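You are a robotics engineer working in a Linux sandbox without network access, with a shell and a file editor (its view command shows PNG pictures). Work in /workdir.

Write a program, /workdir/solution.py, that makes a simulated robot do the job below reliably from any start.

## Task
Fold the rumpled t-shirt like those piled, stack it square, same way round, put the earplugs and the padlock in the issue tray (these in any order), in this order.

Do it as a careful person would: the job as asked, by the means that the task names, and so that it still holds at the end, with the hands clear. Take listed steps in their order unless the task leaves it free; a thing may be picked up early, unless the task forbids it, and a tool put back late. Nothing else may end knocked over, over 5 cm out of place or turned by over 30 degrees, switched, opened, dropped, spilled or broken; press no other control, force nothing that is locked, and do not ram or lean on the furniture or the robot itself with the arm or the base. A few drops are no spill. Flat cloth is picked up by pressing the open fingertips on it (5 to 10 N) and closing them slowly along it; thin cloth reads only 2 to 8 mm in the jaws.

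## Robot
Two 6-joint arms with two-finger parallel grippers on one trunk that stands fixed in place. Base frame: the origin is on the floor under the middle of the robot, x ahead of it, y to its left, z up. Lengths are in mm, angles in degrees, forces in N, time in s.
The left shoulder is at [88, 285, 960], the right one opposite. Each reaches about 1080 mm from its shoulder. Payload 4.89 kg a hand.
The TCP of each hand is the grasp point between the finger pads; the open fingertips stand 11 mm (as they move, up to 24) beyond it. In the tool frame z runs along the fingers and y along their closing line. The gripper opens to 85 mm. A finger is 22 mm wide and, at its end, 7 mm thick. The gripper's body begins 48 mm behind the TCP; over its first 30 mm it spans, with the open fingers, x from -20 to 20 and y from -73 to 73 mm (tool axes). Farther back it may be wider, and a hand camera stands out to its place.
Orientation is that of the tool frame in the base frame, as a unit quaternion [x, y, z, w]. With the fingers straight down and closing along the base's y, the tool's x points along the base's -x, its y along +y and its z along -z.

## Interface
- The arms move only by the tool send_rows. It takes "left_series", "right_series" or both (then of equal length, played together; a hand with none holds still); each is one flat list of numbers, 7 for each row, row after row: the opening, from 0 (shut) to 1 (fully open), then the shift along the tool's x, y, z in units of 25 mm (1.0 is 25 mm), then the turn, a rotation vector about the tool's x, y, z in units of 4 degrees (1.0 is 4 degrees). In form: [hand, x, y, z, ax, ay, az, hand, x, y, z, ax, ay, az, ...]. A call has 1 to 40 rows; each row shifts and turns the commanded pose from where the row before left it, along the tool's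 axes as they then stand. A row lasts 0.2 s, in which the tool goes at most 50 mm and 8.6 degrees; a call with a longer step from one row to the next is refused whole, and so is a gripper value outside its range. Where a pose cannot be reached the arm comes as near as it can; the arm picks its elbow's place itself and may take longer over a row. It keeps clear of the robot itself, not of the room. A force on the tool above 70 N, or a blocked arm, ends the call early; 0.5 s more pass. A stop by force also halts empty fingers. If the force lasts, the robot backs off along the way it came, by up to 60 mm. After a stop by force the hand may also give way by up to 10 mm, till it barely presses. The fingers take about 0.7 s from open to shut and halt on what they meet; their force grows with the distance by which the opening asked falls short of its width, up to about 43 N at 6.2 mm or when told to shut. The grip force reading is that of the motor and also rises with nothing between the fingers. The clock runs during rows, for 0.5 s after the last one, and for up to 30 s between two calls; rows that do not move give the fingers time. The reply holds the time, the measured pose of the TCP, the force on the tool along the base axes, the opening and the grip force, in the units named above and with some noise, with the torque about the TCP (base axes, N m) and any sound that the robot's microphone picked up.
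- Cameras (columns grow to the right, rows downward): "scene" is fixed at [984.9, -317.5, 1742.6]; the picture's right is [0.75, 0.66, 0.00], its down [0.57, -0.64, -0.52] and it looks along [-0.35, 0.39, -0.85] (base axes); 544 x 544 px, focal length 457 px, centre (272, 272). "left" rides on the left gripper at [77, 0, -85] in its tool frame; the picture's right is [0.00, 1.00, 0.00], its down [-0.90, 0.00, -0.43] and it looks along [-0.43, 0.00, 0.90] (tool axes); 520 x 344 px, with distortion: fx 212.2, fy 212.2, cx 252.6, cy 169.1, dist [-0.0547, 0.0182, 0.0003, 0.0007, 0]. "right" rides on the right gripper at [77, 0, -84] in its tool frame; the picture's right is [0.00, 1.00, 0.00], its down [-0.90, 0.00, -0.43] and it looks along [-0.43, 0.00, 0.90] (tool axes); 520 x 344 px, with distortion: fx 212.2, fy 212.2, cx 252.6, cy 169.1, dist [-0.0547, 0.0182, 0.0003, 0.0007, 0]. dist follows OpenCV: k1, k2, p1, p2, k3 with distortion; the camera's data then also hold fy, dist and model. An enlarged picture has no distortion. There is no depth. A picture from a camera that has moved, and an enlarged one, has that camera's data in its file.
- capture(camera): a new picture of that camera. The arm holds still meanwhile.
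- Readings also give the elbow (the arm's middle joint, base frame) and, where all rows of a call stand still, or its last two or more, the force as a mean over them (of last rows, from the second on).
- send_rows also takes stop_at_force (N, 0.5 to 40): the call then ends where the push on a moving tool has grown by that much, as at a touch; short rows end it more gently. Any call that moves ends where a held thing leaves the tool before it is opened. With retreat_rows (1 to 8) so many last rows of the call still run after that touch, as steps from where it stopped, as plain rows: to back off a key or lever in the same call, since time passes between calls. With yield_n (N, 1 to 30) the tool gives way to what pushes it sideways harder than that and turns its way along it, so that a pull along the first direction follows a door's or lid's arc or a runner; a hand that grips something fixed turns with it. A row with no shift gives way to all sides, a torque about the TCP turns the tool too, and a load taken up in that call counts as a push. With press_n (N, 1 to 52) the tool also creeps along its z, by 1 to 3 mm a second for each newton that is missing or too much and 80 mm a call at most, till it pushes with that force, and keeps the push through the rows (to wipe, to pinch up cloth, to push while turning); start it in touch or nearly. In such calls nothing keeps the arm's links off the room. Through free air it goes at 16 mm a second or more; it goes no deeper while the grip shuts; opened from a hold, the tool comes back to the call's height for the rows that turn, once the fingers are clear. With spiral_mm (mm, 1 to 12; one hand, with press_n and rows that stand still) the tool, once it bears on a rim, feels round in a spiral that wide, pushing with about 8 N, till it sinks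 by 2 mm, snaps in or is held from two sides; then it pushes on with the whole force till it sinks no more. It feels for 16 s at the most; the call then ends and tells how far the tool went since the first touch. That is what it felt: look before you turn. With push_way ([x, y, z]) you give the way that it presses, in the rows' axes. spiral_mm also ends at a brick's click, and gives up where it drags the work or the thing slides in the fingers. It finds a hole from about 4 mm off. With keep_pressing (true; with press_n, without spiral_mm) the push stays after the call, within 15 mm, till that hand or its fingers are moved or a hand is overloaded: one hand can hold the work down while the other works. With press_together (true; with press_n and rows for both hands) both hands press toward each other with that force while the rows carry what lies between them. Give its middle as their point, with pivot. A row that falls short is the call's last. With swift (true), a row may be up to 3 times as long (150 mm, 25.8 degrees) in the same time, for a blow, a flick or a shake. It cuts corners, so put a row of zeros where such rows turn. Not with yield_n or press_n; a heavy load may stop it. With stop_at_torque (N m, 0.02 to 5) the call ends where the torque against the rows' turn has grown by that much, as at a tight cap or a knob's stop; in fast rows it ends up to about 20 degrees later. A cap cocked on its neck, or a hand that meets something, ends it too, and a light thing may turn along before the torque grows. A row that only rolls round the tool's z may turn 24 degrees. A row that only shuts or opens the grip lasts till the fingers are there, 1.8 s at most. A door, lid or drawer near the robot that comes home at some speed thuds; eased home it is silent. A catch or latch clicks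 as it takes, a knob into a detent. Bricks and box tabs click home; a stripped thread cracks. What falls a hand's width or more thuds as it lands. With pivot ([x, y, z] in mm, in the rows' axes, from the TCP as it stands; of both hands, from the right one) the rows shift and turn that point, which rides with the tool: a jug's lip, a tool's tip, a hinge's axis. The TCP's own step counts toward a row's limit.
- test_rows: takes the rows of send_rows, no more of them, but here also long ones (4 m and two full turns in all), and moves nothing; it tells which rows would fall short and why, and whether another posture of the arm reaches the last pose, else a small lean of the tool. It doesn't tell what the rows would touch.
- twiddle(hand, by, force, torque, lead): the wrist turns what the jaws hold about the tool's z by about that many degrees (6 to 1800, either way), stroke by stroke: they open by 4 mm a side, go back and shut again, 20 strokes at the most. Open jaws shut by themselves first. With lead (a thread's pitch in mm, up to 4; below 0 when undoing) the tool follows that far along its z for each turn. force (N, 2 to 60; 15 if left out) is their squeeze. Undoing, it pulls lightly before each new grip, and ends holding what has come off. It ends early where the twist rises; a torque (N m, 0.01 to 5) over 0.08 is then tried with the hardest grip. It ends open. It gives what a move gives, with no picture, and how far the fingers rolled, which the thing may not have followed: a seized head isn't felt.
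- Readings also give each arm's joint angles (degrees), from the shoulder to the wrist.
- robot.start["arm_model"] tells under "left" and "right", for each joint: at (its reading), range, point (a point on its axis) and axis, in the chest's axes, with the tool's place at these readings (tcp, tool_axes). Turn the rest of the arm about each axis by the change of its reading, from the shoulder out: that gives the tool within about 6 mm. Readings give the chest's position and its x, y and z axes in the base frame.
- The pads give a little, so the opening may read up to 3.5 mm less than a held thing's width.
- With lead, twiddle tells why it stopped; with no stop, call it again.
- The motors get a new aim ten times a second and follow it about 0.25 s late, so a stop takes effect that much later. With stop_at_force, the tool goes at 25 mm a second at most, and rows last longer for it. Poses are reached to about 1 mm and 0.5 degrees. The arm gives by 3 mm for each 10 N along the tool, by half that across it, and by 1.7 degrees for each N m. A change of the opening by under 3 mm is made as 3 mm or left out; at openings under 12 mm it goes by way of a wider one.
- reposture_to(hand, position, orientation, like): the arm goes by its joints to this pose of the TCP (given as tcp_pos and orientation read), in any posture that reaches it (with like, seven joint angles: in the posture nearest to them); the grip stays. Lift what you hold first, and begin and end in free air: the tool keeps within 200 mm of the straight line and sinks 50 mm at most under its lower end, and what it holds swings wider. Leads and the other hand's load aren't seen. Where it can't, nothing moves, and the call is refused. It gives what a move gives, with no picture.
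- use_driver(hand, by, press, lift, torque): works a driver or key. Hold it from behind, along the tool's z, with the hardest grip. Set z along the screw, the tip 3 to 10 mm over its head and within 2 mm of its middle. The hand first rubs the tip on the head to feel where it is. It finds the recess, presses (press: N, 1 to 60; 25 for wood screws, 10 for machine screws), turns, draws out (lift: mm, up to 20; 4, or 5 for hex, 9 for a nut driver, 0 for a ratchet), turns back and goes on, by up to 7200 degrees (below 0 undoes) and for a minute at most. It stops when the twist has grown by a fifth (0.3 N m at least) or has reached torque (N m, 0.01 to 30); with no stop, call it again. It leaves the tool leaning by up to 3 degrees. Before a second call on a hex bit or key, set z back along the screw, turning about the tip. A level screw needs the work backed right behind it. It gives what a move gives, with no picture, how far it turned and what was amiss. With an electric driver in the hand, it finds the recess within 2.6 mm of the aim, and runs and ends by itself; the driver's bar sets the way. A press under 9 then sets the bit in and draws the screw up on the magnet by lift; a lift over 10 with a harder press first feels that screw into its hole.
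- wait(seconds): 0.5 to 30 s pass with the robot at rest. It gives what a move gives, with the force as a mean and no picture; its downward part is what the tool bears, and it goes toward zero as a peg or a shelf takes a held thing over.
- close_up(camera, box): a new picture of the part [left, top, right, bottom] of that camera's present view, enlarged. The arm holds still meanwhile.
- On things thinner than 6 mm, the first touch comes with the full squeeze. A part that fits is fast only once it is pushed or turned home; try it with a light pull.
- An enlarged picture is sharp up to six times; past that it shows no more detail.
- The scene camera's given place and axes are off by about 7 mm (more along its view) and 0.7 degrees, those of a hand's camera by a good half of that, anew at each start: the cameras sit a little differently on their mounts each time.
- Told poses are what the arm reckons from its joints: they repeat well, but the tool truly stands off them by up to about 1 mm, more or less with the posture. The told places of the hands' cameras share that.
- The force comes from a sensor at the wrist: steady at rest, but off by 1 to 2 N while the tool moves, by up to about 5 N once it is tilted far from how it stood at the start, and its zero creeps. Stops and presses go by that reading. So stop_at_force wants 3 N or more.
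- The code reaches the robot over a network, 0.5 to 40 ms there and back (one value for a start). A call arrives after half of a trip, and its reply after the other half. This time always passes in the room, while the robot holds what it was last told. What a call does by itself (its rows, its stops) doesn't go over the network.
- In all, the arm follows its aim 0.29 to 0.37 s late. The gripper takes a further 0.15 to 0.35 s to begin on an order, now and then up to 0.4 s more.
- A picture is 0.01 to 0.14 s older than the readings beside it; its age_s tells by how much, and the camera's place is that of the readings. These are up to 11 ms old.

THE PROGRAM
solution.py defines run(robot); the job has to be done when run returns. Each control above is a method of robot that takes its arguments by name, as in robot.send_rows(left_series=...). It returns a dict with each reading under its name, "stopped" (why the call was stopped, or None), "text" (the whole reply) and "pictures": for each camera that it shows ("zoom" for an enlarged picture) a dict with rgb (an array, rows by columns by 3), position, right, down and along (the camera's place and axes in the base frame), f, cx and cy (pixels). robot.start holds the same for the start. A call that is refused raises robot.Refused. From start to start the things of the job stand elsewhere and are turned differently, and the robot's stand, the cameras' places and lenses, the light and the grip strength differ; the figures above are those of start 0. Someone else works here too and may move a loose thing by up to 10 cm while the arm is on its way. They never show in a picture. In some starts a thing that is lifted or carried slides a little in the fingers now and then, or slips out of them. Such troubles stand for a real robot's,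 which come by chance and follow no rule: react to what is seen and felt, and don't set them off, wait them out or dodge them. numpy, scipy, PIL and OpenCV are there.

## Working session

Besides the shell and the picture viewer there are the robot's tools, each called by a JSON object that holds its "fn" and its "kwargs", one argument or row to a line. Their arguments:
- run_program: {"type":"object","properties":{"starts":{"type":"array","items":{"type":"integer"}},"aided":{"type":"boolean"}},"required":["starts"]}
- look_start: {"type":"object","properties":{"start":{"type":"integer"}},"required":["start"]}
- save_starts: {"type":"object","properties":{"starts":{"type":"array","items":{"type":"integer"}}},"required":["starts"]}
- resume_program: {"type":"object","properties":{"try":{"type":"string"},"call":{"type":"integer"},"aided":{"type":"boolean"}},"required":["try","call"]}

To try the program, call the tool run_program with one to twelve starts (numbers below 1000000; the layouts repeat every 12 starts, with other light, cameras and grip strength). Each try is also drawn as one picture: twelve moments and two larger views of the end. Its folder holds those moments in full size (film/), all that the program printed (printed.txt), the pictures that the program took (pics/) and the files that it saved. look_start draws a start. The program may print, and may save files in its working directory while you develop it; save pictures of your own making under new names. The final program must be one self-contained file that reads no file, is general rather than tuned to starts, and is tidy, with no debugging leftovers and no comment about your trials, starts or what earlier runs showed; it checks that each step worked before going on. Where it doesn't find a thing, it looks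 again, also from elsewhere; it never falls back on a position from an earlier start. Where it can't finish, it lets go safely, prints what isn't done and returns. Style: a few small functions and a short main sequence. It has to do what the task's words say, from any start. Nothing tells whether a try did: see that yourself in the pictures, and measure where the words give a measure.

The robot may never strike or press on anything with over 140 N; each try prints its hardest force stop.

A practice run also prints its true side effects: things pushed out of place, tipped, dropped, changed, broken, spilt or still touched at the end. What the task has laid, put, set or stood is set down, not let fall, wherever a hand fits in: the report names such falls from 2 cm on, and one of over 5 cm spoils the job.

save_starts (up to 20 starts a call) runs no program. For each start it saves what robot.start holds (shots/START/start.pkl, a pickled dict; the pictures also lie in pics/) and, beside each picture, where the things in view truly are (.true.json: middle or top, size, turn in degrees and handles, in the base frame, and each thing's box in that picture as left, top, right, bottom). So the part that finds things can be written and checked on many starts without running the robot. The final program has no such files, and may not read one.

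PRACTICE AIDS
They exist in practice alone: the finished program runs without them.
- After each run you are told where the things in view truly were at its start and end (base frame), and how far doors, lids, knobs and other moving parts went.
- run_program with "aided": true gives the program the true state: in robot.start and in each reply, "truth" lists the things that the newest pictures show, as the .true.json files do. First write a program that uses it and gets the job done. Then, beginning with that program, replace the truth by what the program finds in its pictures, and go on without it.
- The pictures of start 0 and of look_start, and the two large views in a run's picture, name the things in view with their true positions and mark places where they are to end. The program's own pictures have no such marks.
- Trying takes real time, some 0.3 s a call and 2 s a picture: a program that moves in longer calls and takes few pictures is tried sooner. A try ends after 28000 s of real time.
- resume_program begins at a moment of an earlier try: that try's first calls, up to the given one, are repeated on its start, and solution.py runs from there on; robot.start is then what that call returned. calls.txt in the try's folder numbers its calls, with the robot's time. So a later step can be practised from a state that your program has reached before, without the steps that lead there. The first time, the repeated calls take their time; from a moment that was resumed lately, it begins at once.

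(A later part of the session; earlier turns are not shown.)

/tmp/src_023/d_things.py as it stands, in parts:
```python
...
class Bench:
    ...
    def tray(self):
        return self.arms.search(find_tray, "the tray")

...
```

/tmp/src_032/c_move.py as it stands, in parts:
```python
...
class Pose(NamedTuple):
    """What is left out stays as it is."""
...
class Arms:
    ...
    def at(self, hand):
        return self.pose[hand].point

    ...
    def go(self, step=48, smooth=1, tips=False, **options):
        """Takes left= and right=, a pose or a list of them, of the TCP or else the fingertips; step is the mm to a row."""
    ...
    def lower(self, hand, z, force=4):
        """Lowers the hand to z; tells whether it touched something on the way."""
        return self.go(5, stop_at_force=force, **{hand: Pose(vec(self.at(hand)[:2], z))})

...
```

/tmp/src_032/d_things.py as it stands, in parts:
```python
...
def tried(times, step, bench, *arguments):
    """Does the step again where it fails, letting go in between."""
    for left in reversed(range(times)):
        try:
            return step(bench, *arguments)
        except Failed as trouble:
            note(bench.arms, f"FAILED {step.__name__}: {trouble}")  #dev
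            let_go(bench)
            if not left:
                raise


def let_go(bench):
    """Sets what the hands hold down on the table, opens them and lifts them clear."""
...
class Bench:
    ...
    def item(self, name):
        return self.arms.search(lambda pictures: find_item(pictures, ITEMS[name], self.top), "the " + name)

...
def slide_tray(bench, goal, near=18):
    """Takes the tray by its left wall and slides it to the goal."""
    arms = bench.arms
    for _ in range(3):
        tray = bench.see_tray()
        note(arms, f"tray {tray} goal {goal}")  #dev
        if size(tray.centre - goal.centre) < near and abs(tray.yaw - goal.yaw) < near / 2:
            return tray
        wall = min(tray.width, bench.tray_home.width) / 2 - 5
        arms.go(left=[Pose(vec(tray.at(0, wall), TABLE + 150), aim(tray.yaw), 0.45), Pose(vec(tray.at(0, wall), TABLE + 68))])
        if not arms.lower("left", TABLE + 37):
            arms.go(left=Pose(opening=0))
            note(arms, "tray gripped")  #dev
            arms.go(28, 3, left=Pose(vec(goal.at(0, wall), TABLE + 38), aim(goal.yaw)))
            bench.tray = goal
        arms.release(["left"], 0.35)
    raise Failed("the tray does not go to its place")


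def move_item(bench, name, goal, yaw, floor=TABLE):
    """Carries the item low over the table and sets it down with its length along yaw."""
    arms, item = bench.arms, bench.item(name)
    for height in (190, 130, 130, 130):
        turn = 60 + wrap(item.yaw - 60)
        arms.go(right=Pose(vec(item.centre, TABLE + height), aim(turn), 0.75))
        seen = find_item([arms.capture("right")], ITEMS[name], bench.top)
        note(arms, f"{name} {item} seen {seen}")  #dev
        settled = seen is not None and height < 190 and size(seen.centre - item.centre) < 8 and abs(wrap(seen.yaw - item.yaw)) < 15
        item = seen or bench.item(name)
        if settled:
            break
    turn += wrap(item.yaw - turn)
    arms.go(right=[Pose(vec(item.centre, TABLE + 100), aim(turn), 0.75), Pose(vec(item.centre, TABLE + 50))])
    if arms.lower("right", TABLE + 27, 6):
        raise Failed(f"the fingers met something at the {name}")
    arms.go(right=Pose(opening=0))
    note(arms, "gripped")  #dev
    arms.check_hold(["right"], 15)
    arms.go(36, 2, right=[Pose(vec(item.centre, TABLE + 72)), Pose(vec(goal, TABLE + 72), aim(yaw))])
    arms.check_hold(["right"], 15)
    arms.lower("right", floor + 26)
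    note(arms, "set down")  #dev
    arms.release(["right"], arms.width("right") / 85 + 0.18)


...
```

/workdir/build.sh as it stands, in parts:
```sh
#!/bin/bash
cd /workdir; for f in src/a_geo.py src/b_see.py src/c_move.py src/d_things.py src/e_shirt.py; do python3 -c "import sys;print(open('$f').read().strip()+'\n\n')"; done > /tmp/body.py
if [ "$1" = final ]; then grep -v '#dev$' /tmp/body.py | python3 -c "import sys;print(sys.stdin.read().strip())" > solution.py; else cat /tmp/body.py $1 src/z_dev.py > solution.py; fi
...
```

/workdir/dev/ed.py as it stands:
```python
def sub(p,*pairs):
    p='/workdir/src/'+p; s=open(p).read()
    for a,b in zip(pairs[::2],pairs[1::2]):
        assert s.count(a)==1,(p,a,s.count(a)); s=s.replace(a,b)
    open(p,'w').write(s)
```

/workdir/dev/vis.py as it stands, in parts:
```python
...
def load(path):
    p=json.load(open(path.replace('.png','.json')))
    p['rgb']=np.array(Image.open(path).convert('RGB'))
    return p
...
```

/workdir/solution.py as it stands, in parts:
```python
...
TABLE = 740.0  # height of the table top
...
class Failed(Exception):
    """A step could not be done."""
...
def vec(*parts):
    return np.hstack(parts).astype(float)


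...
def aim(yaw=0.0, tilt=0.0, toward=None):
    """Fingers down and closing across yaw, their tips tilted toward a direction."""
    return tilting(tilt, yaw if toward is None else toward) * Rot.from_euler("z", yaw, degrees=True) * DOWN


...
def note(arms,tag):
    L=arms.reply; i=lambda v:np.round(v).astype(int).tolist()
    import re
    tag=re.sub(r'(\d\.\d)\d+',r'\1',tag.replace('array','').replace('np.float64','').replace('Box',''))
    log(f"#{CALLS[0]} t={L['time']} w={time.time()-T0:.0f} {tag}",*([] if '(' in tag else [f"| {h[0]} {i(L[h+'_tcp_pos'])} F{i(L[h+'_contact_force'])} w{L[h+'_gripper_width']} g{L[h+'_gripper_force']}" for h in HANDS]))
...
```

```bash
cd /workdir && cat src/e_shirt.py
```

```text
# ---------------------------------------------------------------- the shirt

CLOTH = TABLE + 4  # height of fingertips that rest on the cloth
COLLAR = 415  # y of the collar while the shirt is folded
WIDTH = 264  # between the two long folds, halfway along
TAPER = 1.9  # degrees by which they close toward the hem, so that the upper half hides the lower


def clear_table(bench):
    """Makes room for the spread shirt."""
    park_items(bench)
    if bench.tray.corners()[:, 1].min() < bench.hem + 660:
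        slide_tray(bench, bench.tray._replace(centre=vec(bench.tray.centre[0], bench.hem + 755), yaw=0))
    too_far = bench.pile.corners()[:, 1].max() - max(bench.end + 235, bench.hem - 260)
    if too_far > 18:
        drag_pile(bench, bench.pile.centre - vec(0, too_far))


def pick_up(bench):
    """Takes the heap by a shoulder, then by the hem's corner on that side, and lets it hang between the hands."""
    arms = bench.arms
    heap = long_axis(bench.shirt(TABLE + 22, 330, -200))
    note(arms, f"heap {heap}")  #dev
    arms.pinch({"left": (heap.at(195, -70), heap.yaw, 0)}, 0.55, above=38)
    arms.go(35, left=[Pose(vec(heap.at(196, -84), TABLE + 147)), Pose(vec(heap.at(249, -119), TABLE + 260), aim(heap.yaw))])
    arms.check_hold(["left"])
    corner = heap.at(113, 126)
    yaw = heading("right", corner)
    arms.go(right=Pose(vec(corner + vec(20, -20), TABLE + 160), aim(yaw)))
    cloth = coloured(mosaic([arms.capture("right")], TABLE + 3), "orange")
    points = GRID[ndimage.binary_opening(cloth, iterations=2) & (np.linalg.norm(GRID - corner, axis=2) < 120)]
    if not len(points):
        raise Failed("the hem's corner cannot be seen")
    corner = points[np.argmax(points @ way(heap.yaw + 50))]
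    note(arms, f"corner ({corner} local {heap.local(corner)})"); truth('lifted')  #dev
    arms.pinch({"right": (heap._replace(centre=corner).at(-12, -21), yaw, 0)}, 0.45)
    arms.shift(35, right=vec(0, 0, 100))
    line = Box(heap.at(-100, -25), heap.yaw + 10, 0, 0)
    arms.go(40, 6, **{hand: Pose(vec(line.at(258 * side), TABLE + 600), aim(line.yaw - 90, 45)) for hand, side in SIDES.items()})
    return arms.stretch(10)


def spread(bench):
    """Lays the shirt face up, collar to the left, its near side hanging over the table's edge."""
    arms, span = bench.arms, pick_up(bench)
    snap(arms); truth('hang')  #dev
    path = [(1000, 590, 60, 0), (1045, 505, 60, 0), (min(940, bench.front + 320), 420, 50, 0),
            (bench.front - 20, 105, 30, 0), (bench.front - 65, 70, 25, 0), (bench.front - 65, -15, 25, 15)]
    arms.go(32, 5, **{hand: [Pose(vec(x, y - slack * SIDES[hand], TABLE + z), aim(0, tilt)) for x, z, tilt, slack in path]
                      for hand, y in zip(HANDS, (bench.hem + span, bench.hem))})
    note(arms, "laid")  #dev
    arms.check_hold()
    arms.release(rise=140)


def pinch_line(bench, mask, point, direction, slide=0):
    """Pinches the cloth at both ends of a line that runs to the left; returns the two places."""
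    low, high = ends(mask, point, direction)
    places, shift = {"left": high - 24 * direction, "right": low + 36 * direction}, slide * way(angle(direction) - 90)
    note(bench.arms, f"line ({high} {low} {size(high - low):.0f})")  #dev
    bench.arms.pinch({hand: (place, angle(direction), 0) for hand, place in places.items()}, slide=shift, least=2.95, inward=16)
    return {hand: bench.arms.tip(hand)[:2] - shift for hand in HANDS}


def hang_and_lay(bench, mask, point, direction, depth):
    """Hangs the shirt from a line along it and draws that line so far onto the table; what lay beyond it ends underneath."""
    arms, places = bench.arms, pinch_line(bench, mask, point, direction)
    ys = {"left": COLLAR, "right": COLLAR + 20 - size(places["left"] - places["right"])}
    arms.go(35, 6, **{hand: [Pose(arms.at(hand) + vec(0, 0, 60)), Pose(vec(bench.front - 70, y, TABLE + 460), aim(90))] for hand, y in ys.items()})
    ys["right"] = ys["left"] - arms.stretch()
    snap(arms); truth('hang2')  #dev
    path = [(-70, 238), (30, 88), (200, 38), (depth, 14)]
    arms.go(30, 3, True, **{hand: [Pose(vec(bench.front + x, y, TABLE + z)) for x, z in path] for hand, y in ys.items()})
    note(arms, "laid2")  #dev
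    arms.check_hold()
    arms.release()


def unroll_shoulders(bench):
    """Where the shoulders lie rolled under, draws the shirt toward its hem to roll them out, or else hangs it out anew."""
    for dragged, enough in enumerate((645, 645, 600)):
        mask = bench.shirt(right=-230)
        snap(bench.arms); truth('laid')  #dev
        seam, along = far_edge(mask, Y[mask].min() + 60, Y[mask].max() - 290)
        hem, top = ends(mask, seam + 190 * way(angle(along) + 90), along)
        note(bench.arms, f"length ({size(top - hem):.0f} {hem} {top})")  #dev
        if size(top - hem) > enough:
            return
        if dragged and size(top - hem) < 585:
            hang_and_lay(bench, mask, seam - vec(18, 0), along, 325)
            continue
        room, pull = Y[mask].min() - bench.pile.corners()[:, 1].max() - 15, 2 * (675 - size(top - hem))
        back = vec(0, min(pull - room, 130) if room < 70 else 0)
        if back.any():
            bench.arms.drag({"left": top - 45 * along, "right": hem + 130 * along + vec(60, 0)}, back, TABLE + 15, 5)
        bench.arms.drag({"left": top + back - 190 * along, "right": hem + back + 75 * along + vec(60, 0)},
                        vec(0, -min(pull, room + back[1])), TABLE + 5, 5)
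    raise Failed("the shoulders stay rolled under")


def tuck_far_side(bench):
    """Hangs the shirt from its far fold line and lays it again, so that the far side ends underneath."""
    arms, mask = bench.arms, bench.shirt(left=280, right=-230)
    snap(arms); truth('spread')  #dev
    hem, top = Y[mask].min(), Y[mask].max()
    hem_corner, armpit = (X[mask & (Y > y) & (Y < y + 50)].max() for y in (hem + 30, top - 330))
    low, high = vec(hem_corner - 117, hem + 30), vec(armpit - 156 + 0.7 * (armpit - hem_corner), top - 30)
    seam, along = far_edge(mask, Y[mask].min() + 60, Y[mask].max() - 290)  #dev
    note(arms, f"seam ({seam} {angle(along):.1f}) tip {X[mask].max()} armpit {armpit} corner {hem_corner}")  #dev
    hang_and_lay(bench, mask, low, way(angle(high - low)), 289)


def carry(arms, places, direction, path, **turns):
    """Moves both holds along a path of (mm along the direction, height); left= or right= turns that hand."""
    arms.go(25, 3, True, **{hand: [Pose(vec(places[hand] + mm * direction, CLOTH + height), turns.get(hand)) for mm, height in path] for hand in HANDS})
    note(arms, "carried")  #dev
    arms.check_hold()


def tuck_near_side(bench):
    """Draws the near side up onto the table and lays its fold line back over it."""
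    arms, mask = bench.arms, bench.shirt()
    snap(arms); truth('fold1')  #dev
    fold, along = far_edge(mask, Y[mask].min() + 60, Y[mask].max() - 80)
    note(arms, f"far fold ({fold} {angle(along):.1f})")  #dev
    away = way(angle(along) - 90)
    expect("the cloth beyond the far fold", ((GRID[mask] - fold) @ away).max(), -5, 50)
    middle = fold + ((Y[mask].min() + Y[mask].max()) / 2 - fold[1]) / along[1] * along - WIDTH * away
    places = pinch_line(bench, mask, middle, way(angle(along) + TAPER), 18)
    carry(arms, places, away, [(50, 53), (202, 196)])
    gain = arms.stretch(21) - size(places["left"] - places["right"])
    places = {hand: place + SIDES[hand] * gain / 2 * along for hand, place in places.items()}
    carry(arms, places, away, [(30, 43), (-4, 14), (6, 9)])
    arms.release()


def pinch_across(arms, cloth, along, far_hand, slide=0, least=2.8):
    """Pinches all layers inside both sides of the folded cloth, so far along from its middle; returns the two places."""
    places = {hand: cloth.at(along, (cloth.width / 2 - 30) * (-1 if hand == far_hand else 1)) for hand in HANDS}
    arms.pinch({hand: (places[hand], cloth.yaw - 90 - 20 * SIDES[hand], 15 if hand == far_hand else 35) for hand in HANDS},
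               slide=slide * way(cloth.yaw), above=42, again=1, least=least)
    return places


def tuck_lower_half(bench):
    """Lifts the strip at its cross fold and lays it back over the lower half."""
    arms, mask = bench.arms, bench.shirt(TABLE + 8)
    snap(arms); truth('fold2')  #dev
    strip = bench.folded = strip_of(mask)
    note(arms, f"strip {strip}")  #dev
    expect("the width with both sides folded in", strip.width, 235, 320)
    expect("the shirt's length", strip.length, 590, 730)
    places = pinch_across(arms, strip, strip.length / 2 - 378, "left", 18)
    carry(arms, places, way(strip.yaw), [(50, 53), (105, 105), (280, 105)], right=tilting(20, strip.yaw) * arms.pose["right"].turn)
    snap(arms); truth('hang3')  #dev
    carry(arms, places, way(strip.yaw), [(63, 105), (10, 45), (-40, 18)])
    arms.release()


def fetch_pile(bench):
    """Brings the pile up to the fold of the shirt, turned the same way."""
    mask = bench.shirt(TABLE + 12, 330, -100)
    snap(bench.arms, 'left', (60, 0, 400, 300)); snap(bench.arms); truth('packet')  #dev
    packet = bench.folded = spanning(mask, bench.folded)
    note(bench.arms, f"packet {packet}")  #dev
    expect("the folded shirt's length", packet.length, 325, 420)
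    drag_pile(bench, vec(bench.front + 295, Y[mask].min() - 100 - bench.pile.width / 2))
    truth('staged', 'pile', 'pile0')  #dev
    goal = bench.pile._replace(centre=packet.at(-packet.length / 2 - 26 - bench.pile.length / 2), yaw=packet.yaw)
    turn_pile(bench, goal._replace(centre=goal.at(0, -6), yaw=goal.yaw - 2.5), 6)  # it turns a little farther than the hands
    seen = bench.see_pile(packet.local(GRID)[..., 0] < -packet.length / 2 - 5)
    truth('turned', 'pile', 'pile0'); note(bench.arms, f"goal {goal}")  #dev
    if size(seen.centre - goal.centre) < 18 and abs(seen.yaw - goal.yaw) < 6:
        bench.pile = goal  # the hands place it more exactly than the camera sees it


def stack(bench):
    """Draws the folded shirt onto the pile, fold first."""
    arms, packet, pile = bench.arms, bench.folded, bench.pile
    places = pinch_across(arms, packet, 18 - packet.length / 2, "right", least=1.7)
    half = size(places["left"] - places["right"]) / 2 + 2
    start = packet._replace(centre=(places["left"] + places["right"]) / 2)
    path = [(start, -10, 58), (pile, pile.length / 2 - 60, 72), (pile, 65 - pile.length / 2, 72), (pile, 12 - pile.length / 2, 59)]
    turns = {"left": tilting(20, -90) * arms.pose["left"].turn, "right": aim(packet.yaw - 70, 15)}
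    arms.go(18, 3, True, **{hand: [Pose(vec(box.at(along, side * half), CLOTH + height), turns[hand]) for box, along, height in path]
                            for hand, side in SIDES.items()})
    note(arms, "slid")  #dev
    arms.check_hold()
    arms.release()
    bench.stacked = True


def check_stack(bench):
    """Makes sure that the shirt covers the pile and no more."""
    pile, seen = bench.pile, bench.see_pile()
    bench.pile = pile
    snap(bench.arms, 'right', (90, 0, 430, 344)); truth('stacked', 'shirt', 'pile', 'pile0')  #dev
    expect("the stack's length", seen.length, pile.length - 25, pile.length + 50)
    expect("the stack's width", seen.width, pile.width - 25, pile.width + 50)


def return_pile(bench):
    """Turns the pile back as near its place as both hands reach and pushes it the rest of the way."""
    home = bench.pile_home._replace(centre=np.maximum(bench.pile_home.centre, (bench.front + 290, -np.inf)))
    if abs(bench.pile.yaw - home.yaw) > 20:
        turn_pile(bench, home._replace(centre=np.minimum(home.at(0, max(0, -250 - home.centre[1])), (965, np.inf))), 11, 14)
    (push_pile if bench.stacked else drag_pile)(bench, home.centre)
    snap(bench.arms, 'right', (90, 0, 430, 344)); truth('home', 'shirt', 'pile', 'pile0')  #dev


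def return_tray(bench):
    slide_tray(bench, bench.tray_home)


def clear_hands(bench):
    bench.arms.look()


# ---------------------------------------------------------------- the job

def run(robot):
    try:
        bench = Bench(Arms(robot))
    except Failed as trouble:
        print(f"Nothing is done: {trouble}")
        return
    note(bench.arms, f"bench ({bench.front} {bench.end} {bench.hem}) {bench.pile}")  #dev
    parts = {"folding and stacking the shirt": (clear_table, spread, unroll_shoulders, tuck_far_side, tuck_near_side,
                                                tuck_lower_half, park_items, fetch_pile, stack, check_stack),
             "putting the pile back": (return_pile,),
             "putting the earplugs and the padlock in the tray": (fill_tray,),
             "putting the tray back": (return_tray,),
             "taking the hands clear": (clear_hands,)}
    for part, steps in parts.items():
        try:
            for step in steps:
                note(bench.arms, f"== ({step.__name__})")  #dev
                tried(2, step, bench)
        except (Failed, robot.Refused) as trouble:
            print(f"Not done: {part}: {trouble}")
```

```bash
cd /workdir && cat src/z_dev.py && cat /tmp/d.py && cat dev/ed.py && ls runs | tail -14
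```

```text
import time, traceback
T0=time.time(); THINGS={}; CALLS=[0]
np.set_printoptions(precision=0,suppress=True,linewidth=200)
def log(*a):
    with open('log.txt','a') as f: print(*a,file=f)
def note_reply(rep,options={}):
    CALLS[0]+=1
    for t in rep.get('truth') or []:
        if 'centre' not in t: continue
        n=t['name']; THINGS['shirt' if 'rumpled' in n or 'own_corners' in t else ('pile' if t['centre'][2]>760 else 'pile0') if 'folded' in n else 'tray' if 'tray' in n else n]=t
    if rep.get('stopped') and 'as was asked' not in rep['stopped']: log('  stopped:',rep['stopped'][:160])
    extra=[l[:220] for l in rep.get('text','').split('\n') if l and not l.startswith(('left_','right_','chest','time','stopped','stops so far','truth')) and 'joints allow' not in l]
    if options is not None and extra and 'pictures' in rep and not rep['pictures'] and len(extra)<6: log('  text:',extra)
def note(arms,tag):
    L=arms.reply; i=lambda v:np.round(v).astype(int).tolist()
    import re
    tag=re.sub(r'(\d\.\d)\d+',r'\1',tag.replace('array','').replace('np.float64','').replace('Box',''))
    log(f"#{CALLS[0]} t={L['time']} w={time.time()-T0:.0f} {tag}",*([] if '(' in tag else [f"| {h[0]} {i(L[h+'_tcp_pos'])} F{i(L[h+'_contact_force'])} w{L[h+'_gripper_width']} g{L[h+'_gripper_force']}" for h in HANDS]))
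def truth(tag,*names):
    i=lambda v:np.round(v).astype(int).tolist()
    for n in names or ('shirt',):
        t=THINGS.get(n)
        if t is None: continue
        if n=='shirt': log('   ',tag,'own',i(t['own_corners']),'neck',i(t['neck']),'open',t['lies_open'],'top',t['top_z'],*(['corners',i(t['corners'])] if tag in ('packet','stacked','home','end') else []))
        else: log('   ',tag,n,i(t['centre']),t['yaw'])
def snap(arms,camera='scene',box=None):
    note_reply(arms.robot.close_up(camera=camera,box=[float(b) for b in box]) if box else arms.robot.capture(camera=camera),None)
CENT={0:(859,139),1:(867,0),2:(821,0),3:(771,103),4:(777,-17),5:(726,194),6:(846,115),7:(792,136),8:(728,80),9:(886,98),10:(855,205),11:(774,-9)}
LAYOUT=[0]
def variant(*options,by=1): return options[(LAYOUT[0]//by)%len(options)]
def skeleton(hand,p,R):
    s=1 if hand=='left' else -1; root=np.array([60,420*s,960.]); f=R.apply([0,0,1]); c=np.asarray(p,float)-242*f; w=c-root
    sw=np.arctan2(w[1],w[0])+s*np.arcsin(134/np.hypot(w[0],w[1])); n=np.array([-np.sin(sw),np.cos(sw),0]); u=np.array([np.cos(sw),np.sin(sw),0])
    l=np.cross(f,n); l/=np.linalg.norm(l); w2=c-100*l; w1=w2+s*127*n
    a,b=(w1-root)@u,(w1-root)[2]; d=min(np.hypot(a,b),816.9)
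    t=np.arctan2(b,a)+np.arccos((425**2+d*d-392**2)/(2*425*d)); e=root+425*(np.cos(t)*u+[0,0,np.sin(t)])
    T=lambda *v:p+R.apply(v)
    return {'upper':(root-s*138*n,e-s*138*n,60),'elbow':(e-s*138*n,e+s*10*n,60),'fore':(e-s*7*n,w1,42),'w1':(w1+s*10*n,w2,42),'w2':(w2-50*l,c,42),'hand':(c-45*f,T(0,0,-100),42),
            'body':(T(0,-35,-70),T(0,35,-70),30),'fing':(T(0,0,-50),T(0,0,10),18),'cam':(T(40,0,-110),T(77,0,-90),22)},np.hypot(a,b)
def clearance(pl,Rl,pr,Rr):
    A,_=skeleton('left',pl,Rl); B,_=skeleton('right',pr,Rr); t=np.linspace(0,1,25)[:,None]
    best=(1e9,'')
    for i,(a,b,r) in A.items():
        P=a+t*(b-a)
        for j,(c,d,q) in B.items():
            v=d-c; k=np.clip((P-c)@v/(v@v),0,1)[:,None]; m=np.linalg.norm(P-c-k*v,axis=1).min()-r-q
            if m<best[0]: best=(m,i+'/'+j)
    return best
_play=Arms.play
def play(self,paths,**o):
    n=max(map(len,paths.values())); P={h:paths.get(h) or [self.pose[h]]*n for h in HANDS}
    c=min((clearance(l.point,l.turn,r.point,r.turn)+(tuple(np.round(l.point)),tuple(np.round(r.point))) for l,r in list(zip(P['left'],P['right']))[::-2]))
    if c[0]<35: log(f'  CLOSE {c[0]:.0f} {c[1]}',np.array(c[2]),np.array(c[3]))
    return _play(self,paths,**o)
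Arms.play=play
_run=run
def run(robot):
    note_reply(robot.start,None)
    if 'shirt' in THINGS: LAYOUT[0]=min(CENT,key=lambda k:np.hypot(*(np.array(CENT[k])-THINGS['shirt']['centre'][:2])))
    log('layout',LAYOUT[0])
    try: _run(robot)
    except Exception: log(traceback.format_exc()); print('error')
    truth('end',*THINGS)
import sys; sys.path.insert(0,'/workdir/dev')
from dry import *
G,r,st=setup(0,12); a=G['Arms'](r); b=G['Bench'](a)
attempt(G['clear_table'],b)
st['idx']=('002','003')
class P:
    pass
oc=a.capture
def cap(h):
    if a.at('right')[2]<950 and h=='right': return load('/workdir/runs/009_start12/pics/032_right.png')
    return oc(h)
a.capture=cap
attempt(G['spread'],b); a.capture=oc
st['idx']=('049','050'); b.see_pile()
for idx,f in ((('049','050'),'tuck_far_side'),(('068','069'),'tuck_near_side'),(('084','085'),'tuck_lower_half')):
    st['idx']=idx; attempt(G[f],b)
st['idx']=('100','101'); G['drag_pile']=lambda *a:None; tp=G['turn_pile']
G['turn_pile']=lambda b,g,*f:(attempt(tp,b,g,*f))
attempt(G['fetch_pile'],b); attempt(G['stack'],b); attempt(G['check_stack'],b); attempt(G['return_pile'],b); attempt(G['let_go'],b)
print(open('/tmp/log.txt').read()[-6000:])
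def sub(p,*pairs):
    p='/workdir/src/'+p; s=open(p).read()
    for a,b in zip(pairs[::2],pairs[1::2]):
        assert s.count(a)==1,(p,a,s.count(a)); s=s.replace(a,b)
    open(p,'w').write(s)
030_start141
031_start141
032_start144
032_start145
032_start146
032_start147
032_start148
032_start149
032_start150
032_start151
032_start152
032_start153
032_start154
032_start155
```

```bash
cd /workdir && grep -n "FAILED\|tray" runs/032_start151/log.txt | cut -c1-220 | tail -20; echo; grep -n "FAILED\|padlock" runs/032_start145/log.txt | cut -c1-260 | tail -24
```

```text
12:#53 t=59.1 w=67 tray (centre=([770., 559.]), yaw=0.0, length=205.9, width=155.9) goal (centre=([771., 595.]), yaw=0, length=208.0, width=156.0)
13:#56 t=65.8 w=73 tray gripped | l [770, 631, 777] F[0, 0, 0] w2.9 g36.1 | r [690, -330, 1255] F[-1, 0, 0] w85.2 g0.1
14:#62 t=72.8 w=82 tray (centre=([771., 599.]), yaw=0.0, length=207.9, width=155.9) goal (centre=([771., 595.]), yaw=0, length=208.0, width=156.0)
107:#226 t=393.3 w=2364 == (fill_tray)
108:#229 t=396.2 w=2367 tray (centre=([771., 599.]), yaw=0.0, length=208.0, width=156.0) goal (centre=([740.,  10.]), yaw=0, length=208.0, width=156.0)
109:#232 t=403.8 w=2374 tray gripped | l [769, 670, 777] F[-1, 0, 1] w2.9 g35.9 | r [690, -330, 1254] F[0, 0, 0] w85.2 g0.1
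110:#238 t=414.4 w=2387 tray (centre=([739.,  11.]), yaw=0.0, length=204.0, width=156.0) goal (centre=([740.,  10.]), yaw=0, length=208.0, width=156.0)
119:#290 t=480.9 w=2508 == (return_tray)
120:#293 t=484.5 w=2513 tray (centre=([738.,  11.]), yaw=0.0, length=206.0, width=156.0) goal (centre=([771., 561.]), yaw=0.0, length=208.0, width=156.0)
121:#300 t=494.3 w=2523 tray (centre=([738.,  11.]), yaw=0.0, length=205.9, width=155.9) goal (centre=([771., 561.]), yaw=0.0, length=208.0, width=156.0)
122:#307 t=504.5 w=2534 tray (centre=([738.,  11.]), yaw=0.0, length=206.0, width=156.0) goal (centre=([771., 561.]), yaw=0.0, length=208.0, width=156.0)
123:#311 t=511.9 w=2542 FAILED return_tray: the tray does not go to its place | l [740, 85, 856] F[-1, 1, 1] w29.5 g0.0 | r [690, -330, 1256] F[0, 0, 1] w85.2 g0.0
124:#316 t=516.8 w=2548 tray (centre=([738.,  11.]), yaw=0.0, length=206.0, width=156.0) goal (centre=([771., 561.]), yaw=0.0, length=208.0, width=156.0)
125:#323 t=526.9 w=2559 tray (centre=([739.,  11.]), yaw=0.0, length=204.0, width=156.0) goal (centre=([771., 561.]), yaw=0.0, length=208.0, width=156.0)
126:#330 t=536.9 w=2569 tray (centre=([739.,  11.]), yaw=0.0, length=204.0, width=156.0) goal (centre=([771., 561.]), yaw=0.0, length=208.0, width=156.0)
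127:#334 t=544.3 w=2574 FAILED return_tray: the tray does not go to its place | l [738, 84, 856] F[0, 1, 0] w30.0 g0.2 | r [690, -330, 1255] F[-1, 0, 1] w85.2 g0.1
134:    end tray [738, 8, 757] -90.0

4:#24 t=16.3 w=23 padlock (centre=([ 710., -465.]), yaw=-80.5, length=50.0, width=49.6) seen (centre=([ 708., -471.]), yaw=-78.6, length=46.3, width=45.9)
5:#26 t=17.6 w=24 padlock (centre=([ 708., -471.]), yaw=-78.6, length=46.3, width=45.9) seen (centre=([ 708., -472.]), yaw=-80.5, length=49.0, width=45.0)
7:#29 t=22.3 w=27 FAILED move_item: the right hand holds nothing | l [689, 330, 1256] F[0, 0, 0] w85.2 g0.1 | r [707, -472, 766] F[0, 0, 0] w0.0 g23.0
8:#36 t=32.0 w=37 padlock (centre=([ 728., -514.]), yaw=-80.5, length=51.6, width=50.3) seen (centre=([ 726., -521.]), yaw=281.3, length=45.9, width=45.5)
9:#38 t=33.2 w=39 padlock (centre=([ 726., -521.]), yaw=281.3, length=45.9, width=45.5) seen (centre=([ 726., -522.]), yaw=-78.6, length=47.4, width=45.1)
10:#40 t=35.8 w=41 FAILED move_item: the fingers met something at the padlock | l [691, 330, 1254] F[0, 0, 0] w85.2 g0.1 | r [725, -521, 789] F[-1, 0, 2] w63.3 g0.0
11:#47 t=45.2 w=50 padlock (centre=([ 729., -515.]), yaw=-77.4, length=52.5, width=49.5) seen (centre=([ 726., -521.]), yaw=-77.4, length=45.8, width=45.6)
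12:#49 t=46.5 w=52 padlock (centre=([ 726., -521.]), yaw=-77.4, length=45.8, width=45.6) seen (centre=([ 726., -522.]), yaw=-78.6, length=47.1, width=45.1)
13:#51 t=49.0 w=54 FAILED move_item: the fingers met something at the padlock | l [690, 330, 1255] F[0, 0, 0] w85.2 g0.0 | r [726, -521, 788] F[0, 0, 0] w62.7 g0.0
14:#58 t=58.8 w=65 padlock (centre=([ 728., -514.]), yaw=-78.6, length=51.8, width=49.8) seen (centre=([ 726., -521.]), yaw=-78.6, length=46.3, width=45.5)
15:#60 t=60.1 w=67 padlock (centre=([ 726., -521.]), yaw=-78.6, length=46.3, width=45.5) seen (centre=([ 726., -523.]), yaw=-78.6, length=49.4, width=44.7)
16:#62 t=62.7 w=69 FAILED move_item: the fingers met something at the padlock | l [690, 330, 1255] F[0, 0, 0] w85.2 g0.1 | r [726, -522, 785] F[0, 1, 1] w63.9 g0.0
17:#64 t=65.1 w=72 FAILED clear_table: the fingers met something at the padlock | l [690, 330, 1255] F[0, 0, 0] w85.2 g0.1 | r [726, -522, 860] F[0, 1, 0] w80.7 g0.0
18:#80 t=77.9 w=89 padlock (centre=([ 729., -514.]), yaw=-78.6, length=51.8, width=49.4) seen (centre=([ 726., -522.]), yaw=-78.6, length=48.2, width=45.5)
19:#82 t=79.2 w=91 padlock (centre=([ 726., -522.]), yaw=-78.6, length=48.2, width=45.5) seen (centre=([ 726., -523.]), yaw=-78.6, length=49.4, width=45.1)
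20:#84 t=82.0 w=94 FAILED move_item: the fingers met something at the padlock | l [690, 330, 1255] F[0, 0, -1] w85.2 g0.1 | r [726, -523, 779] F[0, 0, 0] w62.7 g0.1
21:#91 t=91.6 w=105 padlock (centre=([ 729., -514.]), yaw=-78.6, length=51.8, width=49.4) seen (centre=([ 726., -523.]), yaw=-77.4, length=49.5, width=46.0)
22:#93 t=92.9 w=107 padlock (centre=([ 726., -523.]), yaw=-77.4, length=49.5, width=46.0) seen (centre=([ 726., -523.]), yaw=-78.6, length=49.8, width=45.1)
143:#346 t=591.6 w=2822 padlock (centre=([ 713., -550.]), yaw=180.0, length=50.0, width=48.0) seen (centre=([ 710., -552.]), yaw=180.0, length=46.0, width=46.0)
144:#348 t=592.8 w=2823 padlock (centre=([ 710., -552.]), yaw=180.0, length=46.0, width=46.0) seen (centre=([ 708., -551.]), yaw=180.0, length=46.0, width=44.0)
154:    end padlock [901, 320, 754] 178.0
```

```bash
cd /workdir && grep -h " gripped" runs/032_start*/log.txt | grep -v tray | sed 's/.*| r //' | awk '{print $7}' | sort | uniq -c | sort -k2 | tr '\n' ' '; echo; sed -n 20,26p runs/032_start145/log.txt | cut -c1-200; ls shots | head -3; cat shots/0/pics/*scene*.true.json 2>/dev/null | python3 -c "
import json,sys
d=json.load(sys.stdin)
for t in (d if isinstance(d,list) else d.get('things',d)): print({k:v for k,v in t.items() if k in ('name','size','centre','yaw')})"
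```

```text
      2 w0.0       1 w25.7       1 w36.5       1 w37.4       1 w37.6       1 w38.1       1 w38.7       2 w38.8       2 w38.9       6 w39.1       3 w39.2       5 w39.3       2 w39.6       1 w39.7       4 w39.9      16 w40.0       5 w40.1       2 w40.3 
#84 t=82.0 w=94 FAILED move_item: the fingers met something at the padlock | l [690, 330, 1255] F[0, 0, -1] w85.2 g0.1 | r [726, -523, 779] F[0, 0, 0] w62.7 g0.1
#91 t=91.6 w=105 padlock (centre=([ 729., -514.]), yaw=-78.6, length=51.8, width=49.4) seen (centre=([ 726., -523.]), yaw=-77.4, length=49.5, width=46.0)
#93 t=92.9 w=107 padlock (centre=([ 726., -523.]), yaw=-77.4, length=49.5, width=46.0) seen (centre=([ 726., -523.]), yaw=-78.6, length=49.8, width=45.1)
#96 t=97.2 w=110 gripped | l [690, 330, 1255] F[-1, 0, -1] w85.2 g0.1 | r [724, -523, 767] F[0, 1, 1] w39.9 g27.5
#98 t=104.2 w=117 set down | l [690, 330, 1255] F[0, 0, -1] w85.2 g0.1 | r [708, -555, 767] F[0, 0, 1] w39.9 g28.2
#108 t=113.7 w=130 earplugs (centre=([ 752., -309.]), yaw=-90.0, length=68.0, width=50.0) seen (centre=([ 750., -313.]), yaw=-87.1, length=67.6, width=45.4)
#110 t=114.8 w=132 earplugs (centre=([ 750., -313.]), yaw=-87.1, length=67.6, width=45.4) seen (centre=([ 750., -314.]), yaw=-86.9, length=68.8, width=45.2)
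0
1
10
{'name': 'rumpled orange t-shirt', 'centre': [859.0, 139.0, 759.0]}
{'name': 'earplugs', 'centre': [666.0, -253.0, 751.0], 'size': [60.0, 40.0, 22.0], 'yaw': -71.0}
{'name': 'issue tray', 'size': [144.0, 194.0], 'yaw': -70.0}
{'name': 'padlock', 'centre': [685.0, -85.0, 750.0], 'size': [40.0, 74.0, 20.0], 'yaw': 17.0}
{'name': 'issue tray', 'centre': [812.0, 546.0, 757.0], 'size': [150.0, 200.0, 35.0], 'yaw': -70.0}
```

```bash
cd /workdir && python3 - <<'E'
import sys; sys.path.insert(0,'dev')
from ed import sub
sub('d_things.py',
'''            note(bench.arms, f"FAILED {step.__name__}: {trouble}")  #dev
            let_go(bench)
            if not left:
                raise
''','''            note(bench.arms, f"FAILED {step.__name__}: {trouble}")  #dev
            let_go(bench)
            if not left:
                raise
            print(f"Trying again: {trouble}")
''',
'''    """Takes the tray by its left wall and slides it to the goal."""
    arms = bench.arms
    for _ in range(3):
''','''    """Takes the tray by its left wall, each time at another place, and slides it to the goal."""
    arms = bench.arms
    for along in (0, 45, -45, 0):
''',
'''        arms.go(left=[Pose(vec(tray.at(0, wall), TABLE + 150), aim(tray.yaw), 0.45), Pose(vec(tray.at(0, wall), TABLE + 68))])
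''','''        arms.go(left=[Pose(vec(tray.at(along, wall), TABLE + z), aim(tray.yaw), 0.45) for z in (150, 68)])
''',
'Pose(vec(goal.at(0, wall), TABLE + 38), aim(goal.yaw))','Pose(vec(goal.at(along, wall), TABLE + 38), aim(goal.yaw))',
'''    arms.go(right=[Pose(vec(item.centre, TABLE + 100), aim(turn), 0.75), Pose(vec(item.centre, TABLE + 50))])
    if arms.lower("right", TABLE + 27, 6):
        raise Failed(f"the fingers met something at the {name}")
''','''    for opening in (0.75, 0.57):
        arms.go(right=[Pose(vec(item.centre, TABLE + z), aim(turn), opening) for z in (100, 65)])
        if not arms.lower("right", TABLE + 27, 6):
            break
    else:
        raise Failed(f"the fingers met something at the {name}")
''')
E
grep -n "reply = self.robot.capture" -A3 src/c_move.py; ./build.sh final; python3 -m pyflakes solution.py 2>/dev/null || echo nopyflakes; cat solution.py | sed -n 330,420p
```

```text
110:        reply = self.robot.capture(camera=hand)
111-        note_reply(reply)  #dev
112-        return reply["pictures"][hand]
113-
835 solution.py
nopyflakes
        return False

    def go(self, step=48, smooth=1, tips=False, **options):
        """Takes left= and right=, a pose or a list of them, of the TCP or else the fingertips; step is the mm to a row."""
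        paths, offset = {}, vec(0, 0, TIP * tips)
        for hand in [hand for hand in HANDS if hand in options]:
            goals = options.pop(hand)
            path = [Pose(self.tip(hand) if tips else self.at(hand), self.wanted[hand], self.pose[hand].opening)]
            for goal in goals if isinstance(goals, list) else [goals]:
                path.append(Pose(*(old if new is None else new for old, new in zip(path[-1], goal))))
            paths[hand], self.wanted[hand] = path, path[-1].turn
        for hand, path in resampled(paths, step).items():
            rows = [row._replace(turn=leaned(hand, row.point + offset, row.turn)) for row in smoothed(path, smooth)[1:]]
            paths[hand] = [self.pose[hand]] + [row._replace(point=row.point - row.turn.apply(offset)) for row in rows]
        return self.play({hand: path[1:] for hand, path in resampled(paths, 49).items()}, **options)

    def shift(self, step=48, **options):
        """Like go, but left= and right= are shifts from where the hands are."""
        return self.go(step, **{key: Pose(self.at(key) + value) if key in HANDS else value for key, value in options.items()})

    def lower(self, hand, z, force=4):
        """Lowers the hand to z; tells whether it touched something on the way."""
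        return self.go(5, stop_at_force=force, **{hand: Pose(vec(self.at(hand)[:2], z))})

    def release(self, hands=HANDS, opening=0.4, rise=70):
        self.go(**{hand: Pose(opening=opening) for hand in hands})
        self.shift(25, **{hand: vec(0, 0, rise) for hand in hands})

    def capture(self, hand):
        reply = self.robot.capture(camera=hand)
        return reply["pictures"][hand]

    def look(self, left=330, right=-330):
        """Pictures of the table from above, taken at these y."""
        places = {"left": left, "right": right}
        clear = {hand: np.maximum(self.at(hand), (0, least, TABLE + 150)) for hand, least in zip(HANDS, (-150, -900))}
        self.go(**{hand: [Pose(clear[hand]), Pose(vec(690, y, TABLE + 515), aim(0, 5), 1)] for hand, y in places.items()})
        self.sync(HANDS)
        return [self.capture(hand) for hand in HANDS]

    def search(self, find, what, left=330, right=-330):
        """Looks, from other places too, until find gives something."""
        for aside in (0, 120, -120):
            found = find(self.look(left + aside, right + aside))
            if found is not None:
                return found
        raise Failed(f"{what} cannot be seen")

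    def pinch(self, spots, opening=0.5, slide=(0, 0), above=24, again=3, least=1.7, inward=0, tries=2):
        """Presses the open fingertips on the cloth and shuts them; spots gives each hand a place, a yaw and a tilt."""
        turns = {hand: leaned(hand, vec(place, TABLE + above + TIP), aim(yaw, tilt), yaw) for hand, (place, yaw, tilt) in spots.items()}
        self.go(tips=True, **{hand: [Pose(vec(place, TABLE + z), turns[hand], opening) for z in (110, above)] for hand, (place, *_) in spots.items()})
        for hand in spots:
            self.lower(hand, TABLE + 8)
        shares = [(1 / 3, opening), (2 / 3, opening), (1, opening)] * bool(np.any(slide)) + [(1, 0)]
        self.play({hand: [Pose(self.at(hand) + share * vec(slide, 0), self.pose[hand].turn, wide) for share, wide in shares]
                   for hand in spots}, press_n=7)
        for _ in range(again):  # fingers that halted early on the cloth shut fully the next time
            slack = [hand for hand in spots if self.reply[hand + "_gripper_force"] < 13]
            if slack:
                self.play({hand: [self.pose[hand]._replace(opening=wide) for wide in (0.12, 0)] for hand in slack})
        thin = {hand: (self.tip(hand)[:2] - SIDES[hand] * inward * way(yaw), yaw, tilt)
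                for hand, (_, yaw, tilt) in spots.items() if self.width(hand) < least}
        if thin and tries:  # the fingers missed the lower layers
            self.release(thin, opening + 0.15, 20)
            self.pinch(thin, opening + 0.15, above=above, again=again, least=least, inward=inward, tries=tries - 1)
        self.check_hold(spots)

    def drag(self, places, shift, top, force):
        """Presses the open fingertips on what lies at that height and draws it along."""
        self.go(**{hand: [Pose(vec(place, top + 120), aim(), 1), Pose(vec(place, top + 35))] for hand, place in places.items()})
        if not all(self.lower(hand, top - 10) for hand in places):
            raise Failed("there is nothing under the fingers")
        count = int(size(shift) / 16) + 1
        self.play({hand: [self.pose[hand]._replace(point=self.at(hand) + vec(shift, 0) * max(i, 0) / count) for i in range(-2, count + 1)]
                   for hand in places}, press_n=force)

    def check_hold(self, hands=HANDS, least=1.0):
        for hand in hands:
            if self.width(hand) < least:
                raise Failed(f"the {hand} hand holds nothing")

    def stretch(self, most=44):
        """Pulls the cloth between the hands taut, each hand going so far at most; returns its length."""
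        out = self.at("left") - self.at("right")
        out /= size(out)
        self.shift(4, left=most * out, right=-most * out, stop_at_force=4)
        self.check_hold()
        return size(self.at("left") - self.at("right"))
```

```bash
cd /workdir && head -12 runs/032_start144/calls.txt | cut -c1-160; grep -n "capture\|close_up" runs/032_start144/calls.txt | sed -n 20,34p | cut -c1-160; grep -n -B1 -A1 "scene" runs/032_start144/calls.txt | cut -c1-120 | head -40
```

```text
1 2.3 s send_rows
2 2.4 s capture
3 2.4 s capture
4 3.7 s send_rows
5 3.7 s capture
6 3.7 s capture
7 5.8 s send_rows
8 5.9 s capture
9 5.9 s capture
10 8.5 s send_rows
11 8.5 s capture
12 8.5 s capture
38:38 37.2 s capture
40:40 40.9 s capture
42:42 42.2 s capture
50:50 55.1 s capture
51:51 55.1 s capture
53:53 58.8 s capture
55:55 60.2 s capture
64:64 78.2 s capture
65:65 78.3 s capture
73:73 92.3 s capture
74:74 92.3 s capture
76:76 94.3 s capture
77:77 94.4 s capture
82:82 106.1 s capture
83:83 106.2 s capture
```

```bash
cd /workdir && awk 'length>120{print FILENAME": "FNR": "length}' src/[a-e]_*.py | wc -l; for f in src/[a-e]_*.py; do grep -v '#dev$' $f | awk -v f=$f 'length>120{print f": "$0}'; done; which black autopep8 yapf ruff flake8 pylint 2>/dev/null
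```

```text
36
src/b_see.py:     points = np.array([(X[mask[:, j], j].max() + 1, Y[0, j]) for j in np.flatnonzero(mask.any(0)) if low < Y[0, j] < high])
src/c_move.py:         count = max(max(size(b.point - a.point) / step, np.degrees((a.turn.inv() * b.turn).magnitude()) / 8.4, 1) for a, b in leg)
src/c_move.py:     return [Pose(np.mean(points, 0), Rot.concatenate(turns).mean(), openings[-1]) for points, turns, openings in windows]
src/c_move.py:                     rows += [pose.opening, *back.apply(pose.point - self.at(hand)) / 25, *(back * pose.turn).as_rotvec(degrees=True) / 4]
src/c_move.py:         """Takes left= and right=, a pose or a list of them, of the TCP or else the fingertips; step is the mm to a row."""
src/c_move.py:         return self.go(step, **{key: Pose(self.at(key) + value) if key in HANDS else value for key, value in options.items()})
src/c_move.py:         self.go(**{hand: [Pose(clear[hand]), Pose(vec(690, y, TABLE + 515), aim(0, 5), 1)] for hand, y in places.items()})
src/c_move.py:         turns = {hand: leaned(hand, vec(place, TABLE + above + TIP), aim(yaw, tilt), yaw) for hand, (place, yaw, tilt) in spots.items()}
src/c_move.py:         self.go(tips=True, **{hand: [Pose(vec(place, TABLE + z), turns[hand], opening) for z in (110, above)] for hand, (place, *_) in spots.items()})
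src/c_move.py:         self.play({hand: [Pose(self.at(hand) + share * vec(slide, 0), self.pose[hand].turn, wide) for share, wide in shares]
src/c_move.py:         self.go(**{hand: [Pose(vec(place, top + 120), aim(), 1), Pose(vec(place, top + 35))] for hand, place in places.items()})
src/c_move.py:         self.play({hand: [self.pose[hand]._replace(point=self.at(hand) + vec(shift, 0) * max(i, 0) / count) for i in range(-2, count + 1)]
src/d_things.py:             arms.go(30, **{hand: [Pose(vec(arms.at(hand)[:2] + inward, z)) for z in (max(arms.at(hand)[2], TABLE + 90), TABLE + 90)]
src/d_things.py:     arms.go(**{hand: Pose(opening=min(1, max(arms.pose[hand].opening, arms.width(hand) / 85 + 0.2, 0.4))) for hand in HANDS})
src/d_things.py:         self.pile = self.arms.search(lambda pictures: find_pile(pictures, self.pile, region & self.top, z), "the pile", 380, y)
src/d_things.py:         free = self.top & (X > self.front + 4) & ((along > self.pile.length / 2 + 20) | (across > self.pile.width / 2 + 14))
src/d_things.py:         return self.arms.search(lambda pictures: next(iter(blobs(coloured(mosaic(pictures, z), "orange") & free, 30000)), None),
src/d_things.py:         settled = seen is not None and height < 190 and size(seen.centre - item.centre) < 8 and abs(wrap(seen.yaw - item.yaw)) < 15
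src/d_things.py:         ducking = (22 + tilt / 2) * max(0, way(box.yaw)[1]) ** 2 * (hand == "left")  # keeps the left wrist from under the right arm
src/d_things.py:         turn = leaned("right", vec(start + stroke, TABLE + 20), leaned("right", vec(start, TABLE + 20), aim(normal, 10)))
src/e_shirt.py:     arms.go(35, left=[Pose(vec(heap.at(196, -84), TABLE + 147)), Pose(vec(heap.at(249, -119), TABLE + 260), aim(heap.yaw))])
src/e_shirt.py:     arms.go(40, 6, **{hand: Pose(vec(line.at(258 * side), TABLE + 600), aim(line.yaw - 90, 45)) for hand, side in SIDES.items()})
src/e_shirt.py:     arms.go(32, 5, **{hand: [Pose(vec(x, y - slack * SIDES[hand], TABLE + z), aim(0, tilt)) for x, z, tilt, slack in path]
src/e_shirt.py:     bench.arms.pinch({hand: (place, angle(direction), 0) for hand, place in places.items()}, slide=shift, least=2.95, inward=16)
src/e_shirt.py:     """Hangs the shirt from a line along it and draws that line so far onto the table; what lay beyond it ends underneath."""
src/e_shirt.py:     arms.go(35, 6, **{hand: [Pose(arms.at(hand) + vec(0, 0, 60)), Pose(vec(bench.front - 70, y, TABLE + 460), aim(90))] for hand, y in ys.items()})
src/e_shirt.py:     arms.go(30, 3, True, **{hand: [Pose(vec(bench.front + x, y, TABLE + z)) for x, z in path] for hand, y in ys.items()})
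src/e_shirt.py:     """Where the shoulders lie rolled under, draws the shirt toward its hem to roll them out, or else hangs it out anew."""
src/e_shirt.py:     arms.go(25, 3, True, **{hand: [Pose(vec(places[hand] + mm * direction, CLOTH + height), turns.get(hand)) for mm, height in path] for hand in HANDS})
src/e_shirt.py:     """Pinches all layers inside both sides of the folded cloth, so far along from its middle; returns the two places."""
src/e_shirt.py:     arms.pinch({hand: (places[hand], cloth.yaw - 90 - 20 * SIDES[hand], 15 if hand == far_hand else 35) for hand in HANDS},
src/e_shirt.py:     carry(arms, places, way(strip.yaw), [(50, 53), (105, 105), (280, 105)], right=tilting(20, strip.yaw) * arms.pose["right"].turn)
src/e_shirt.py:     turn_pile(bench, goal._replace(centre=goal.at(0, -6), yaw=goal.yaw - 2.5), 6)  # it turns a little farther than the hands
src/e_shirt.py:     path = [(start, -10, 58), (pile, pile.length / 2 - 60, 72), (pile, 65 - pile.length / 2, 72), (pile, 12 - pile.length / 2, 59)]
src/e_shirt.py:     arms.go(18, 3, True, **{hand: [Pose(vec(box.at(along, side * half), CLOTH + height), turns[hand]) for box, along, height in path]
src/e_shirt.py:         turn_pile(bench, home._replace(centre=np.minimum(home.at(0, max(0, -250 - home.centre[1])), (965, np.inf))), 11, 14)
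```

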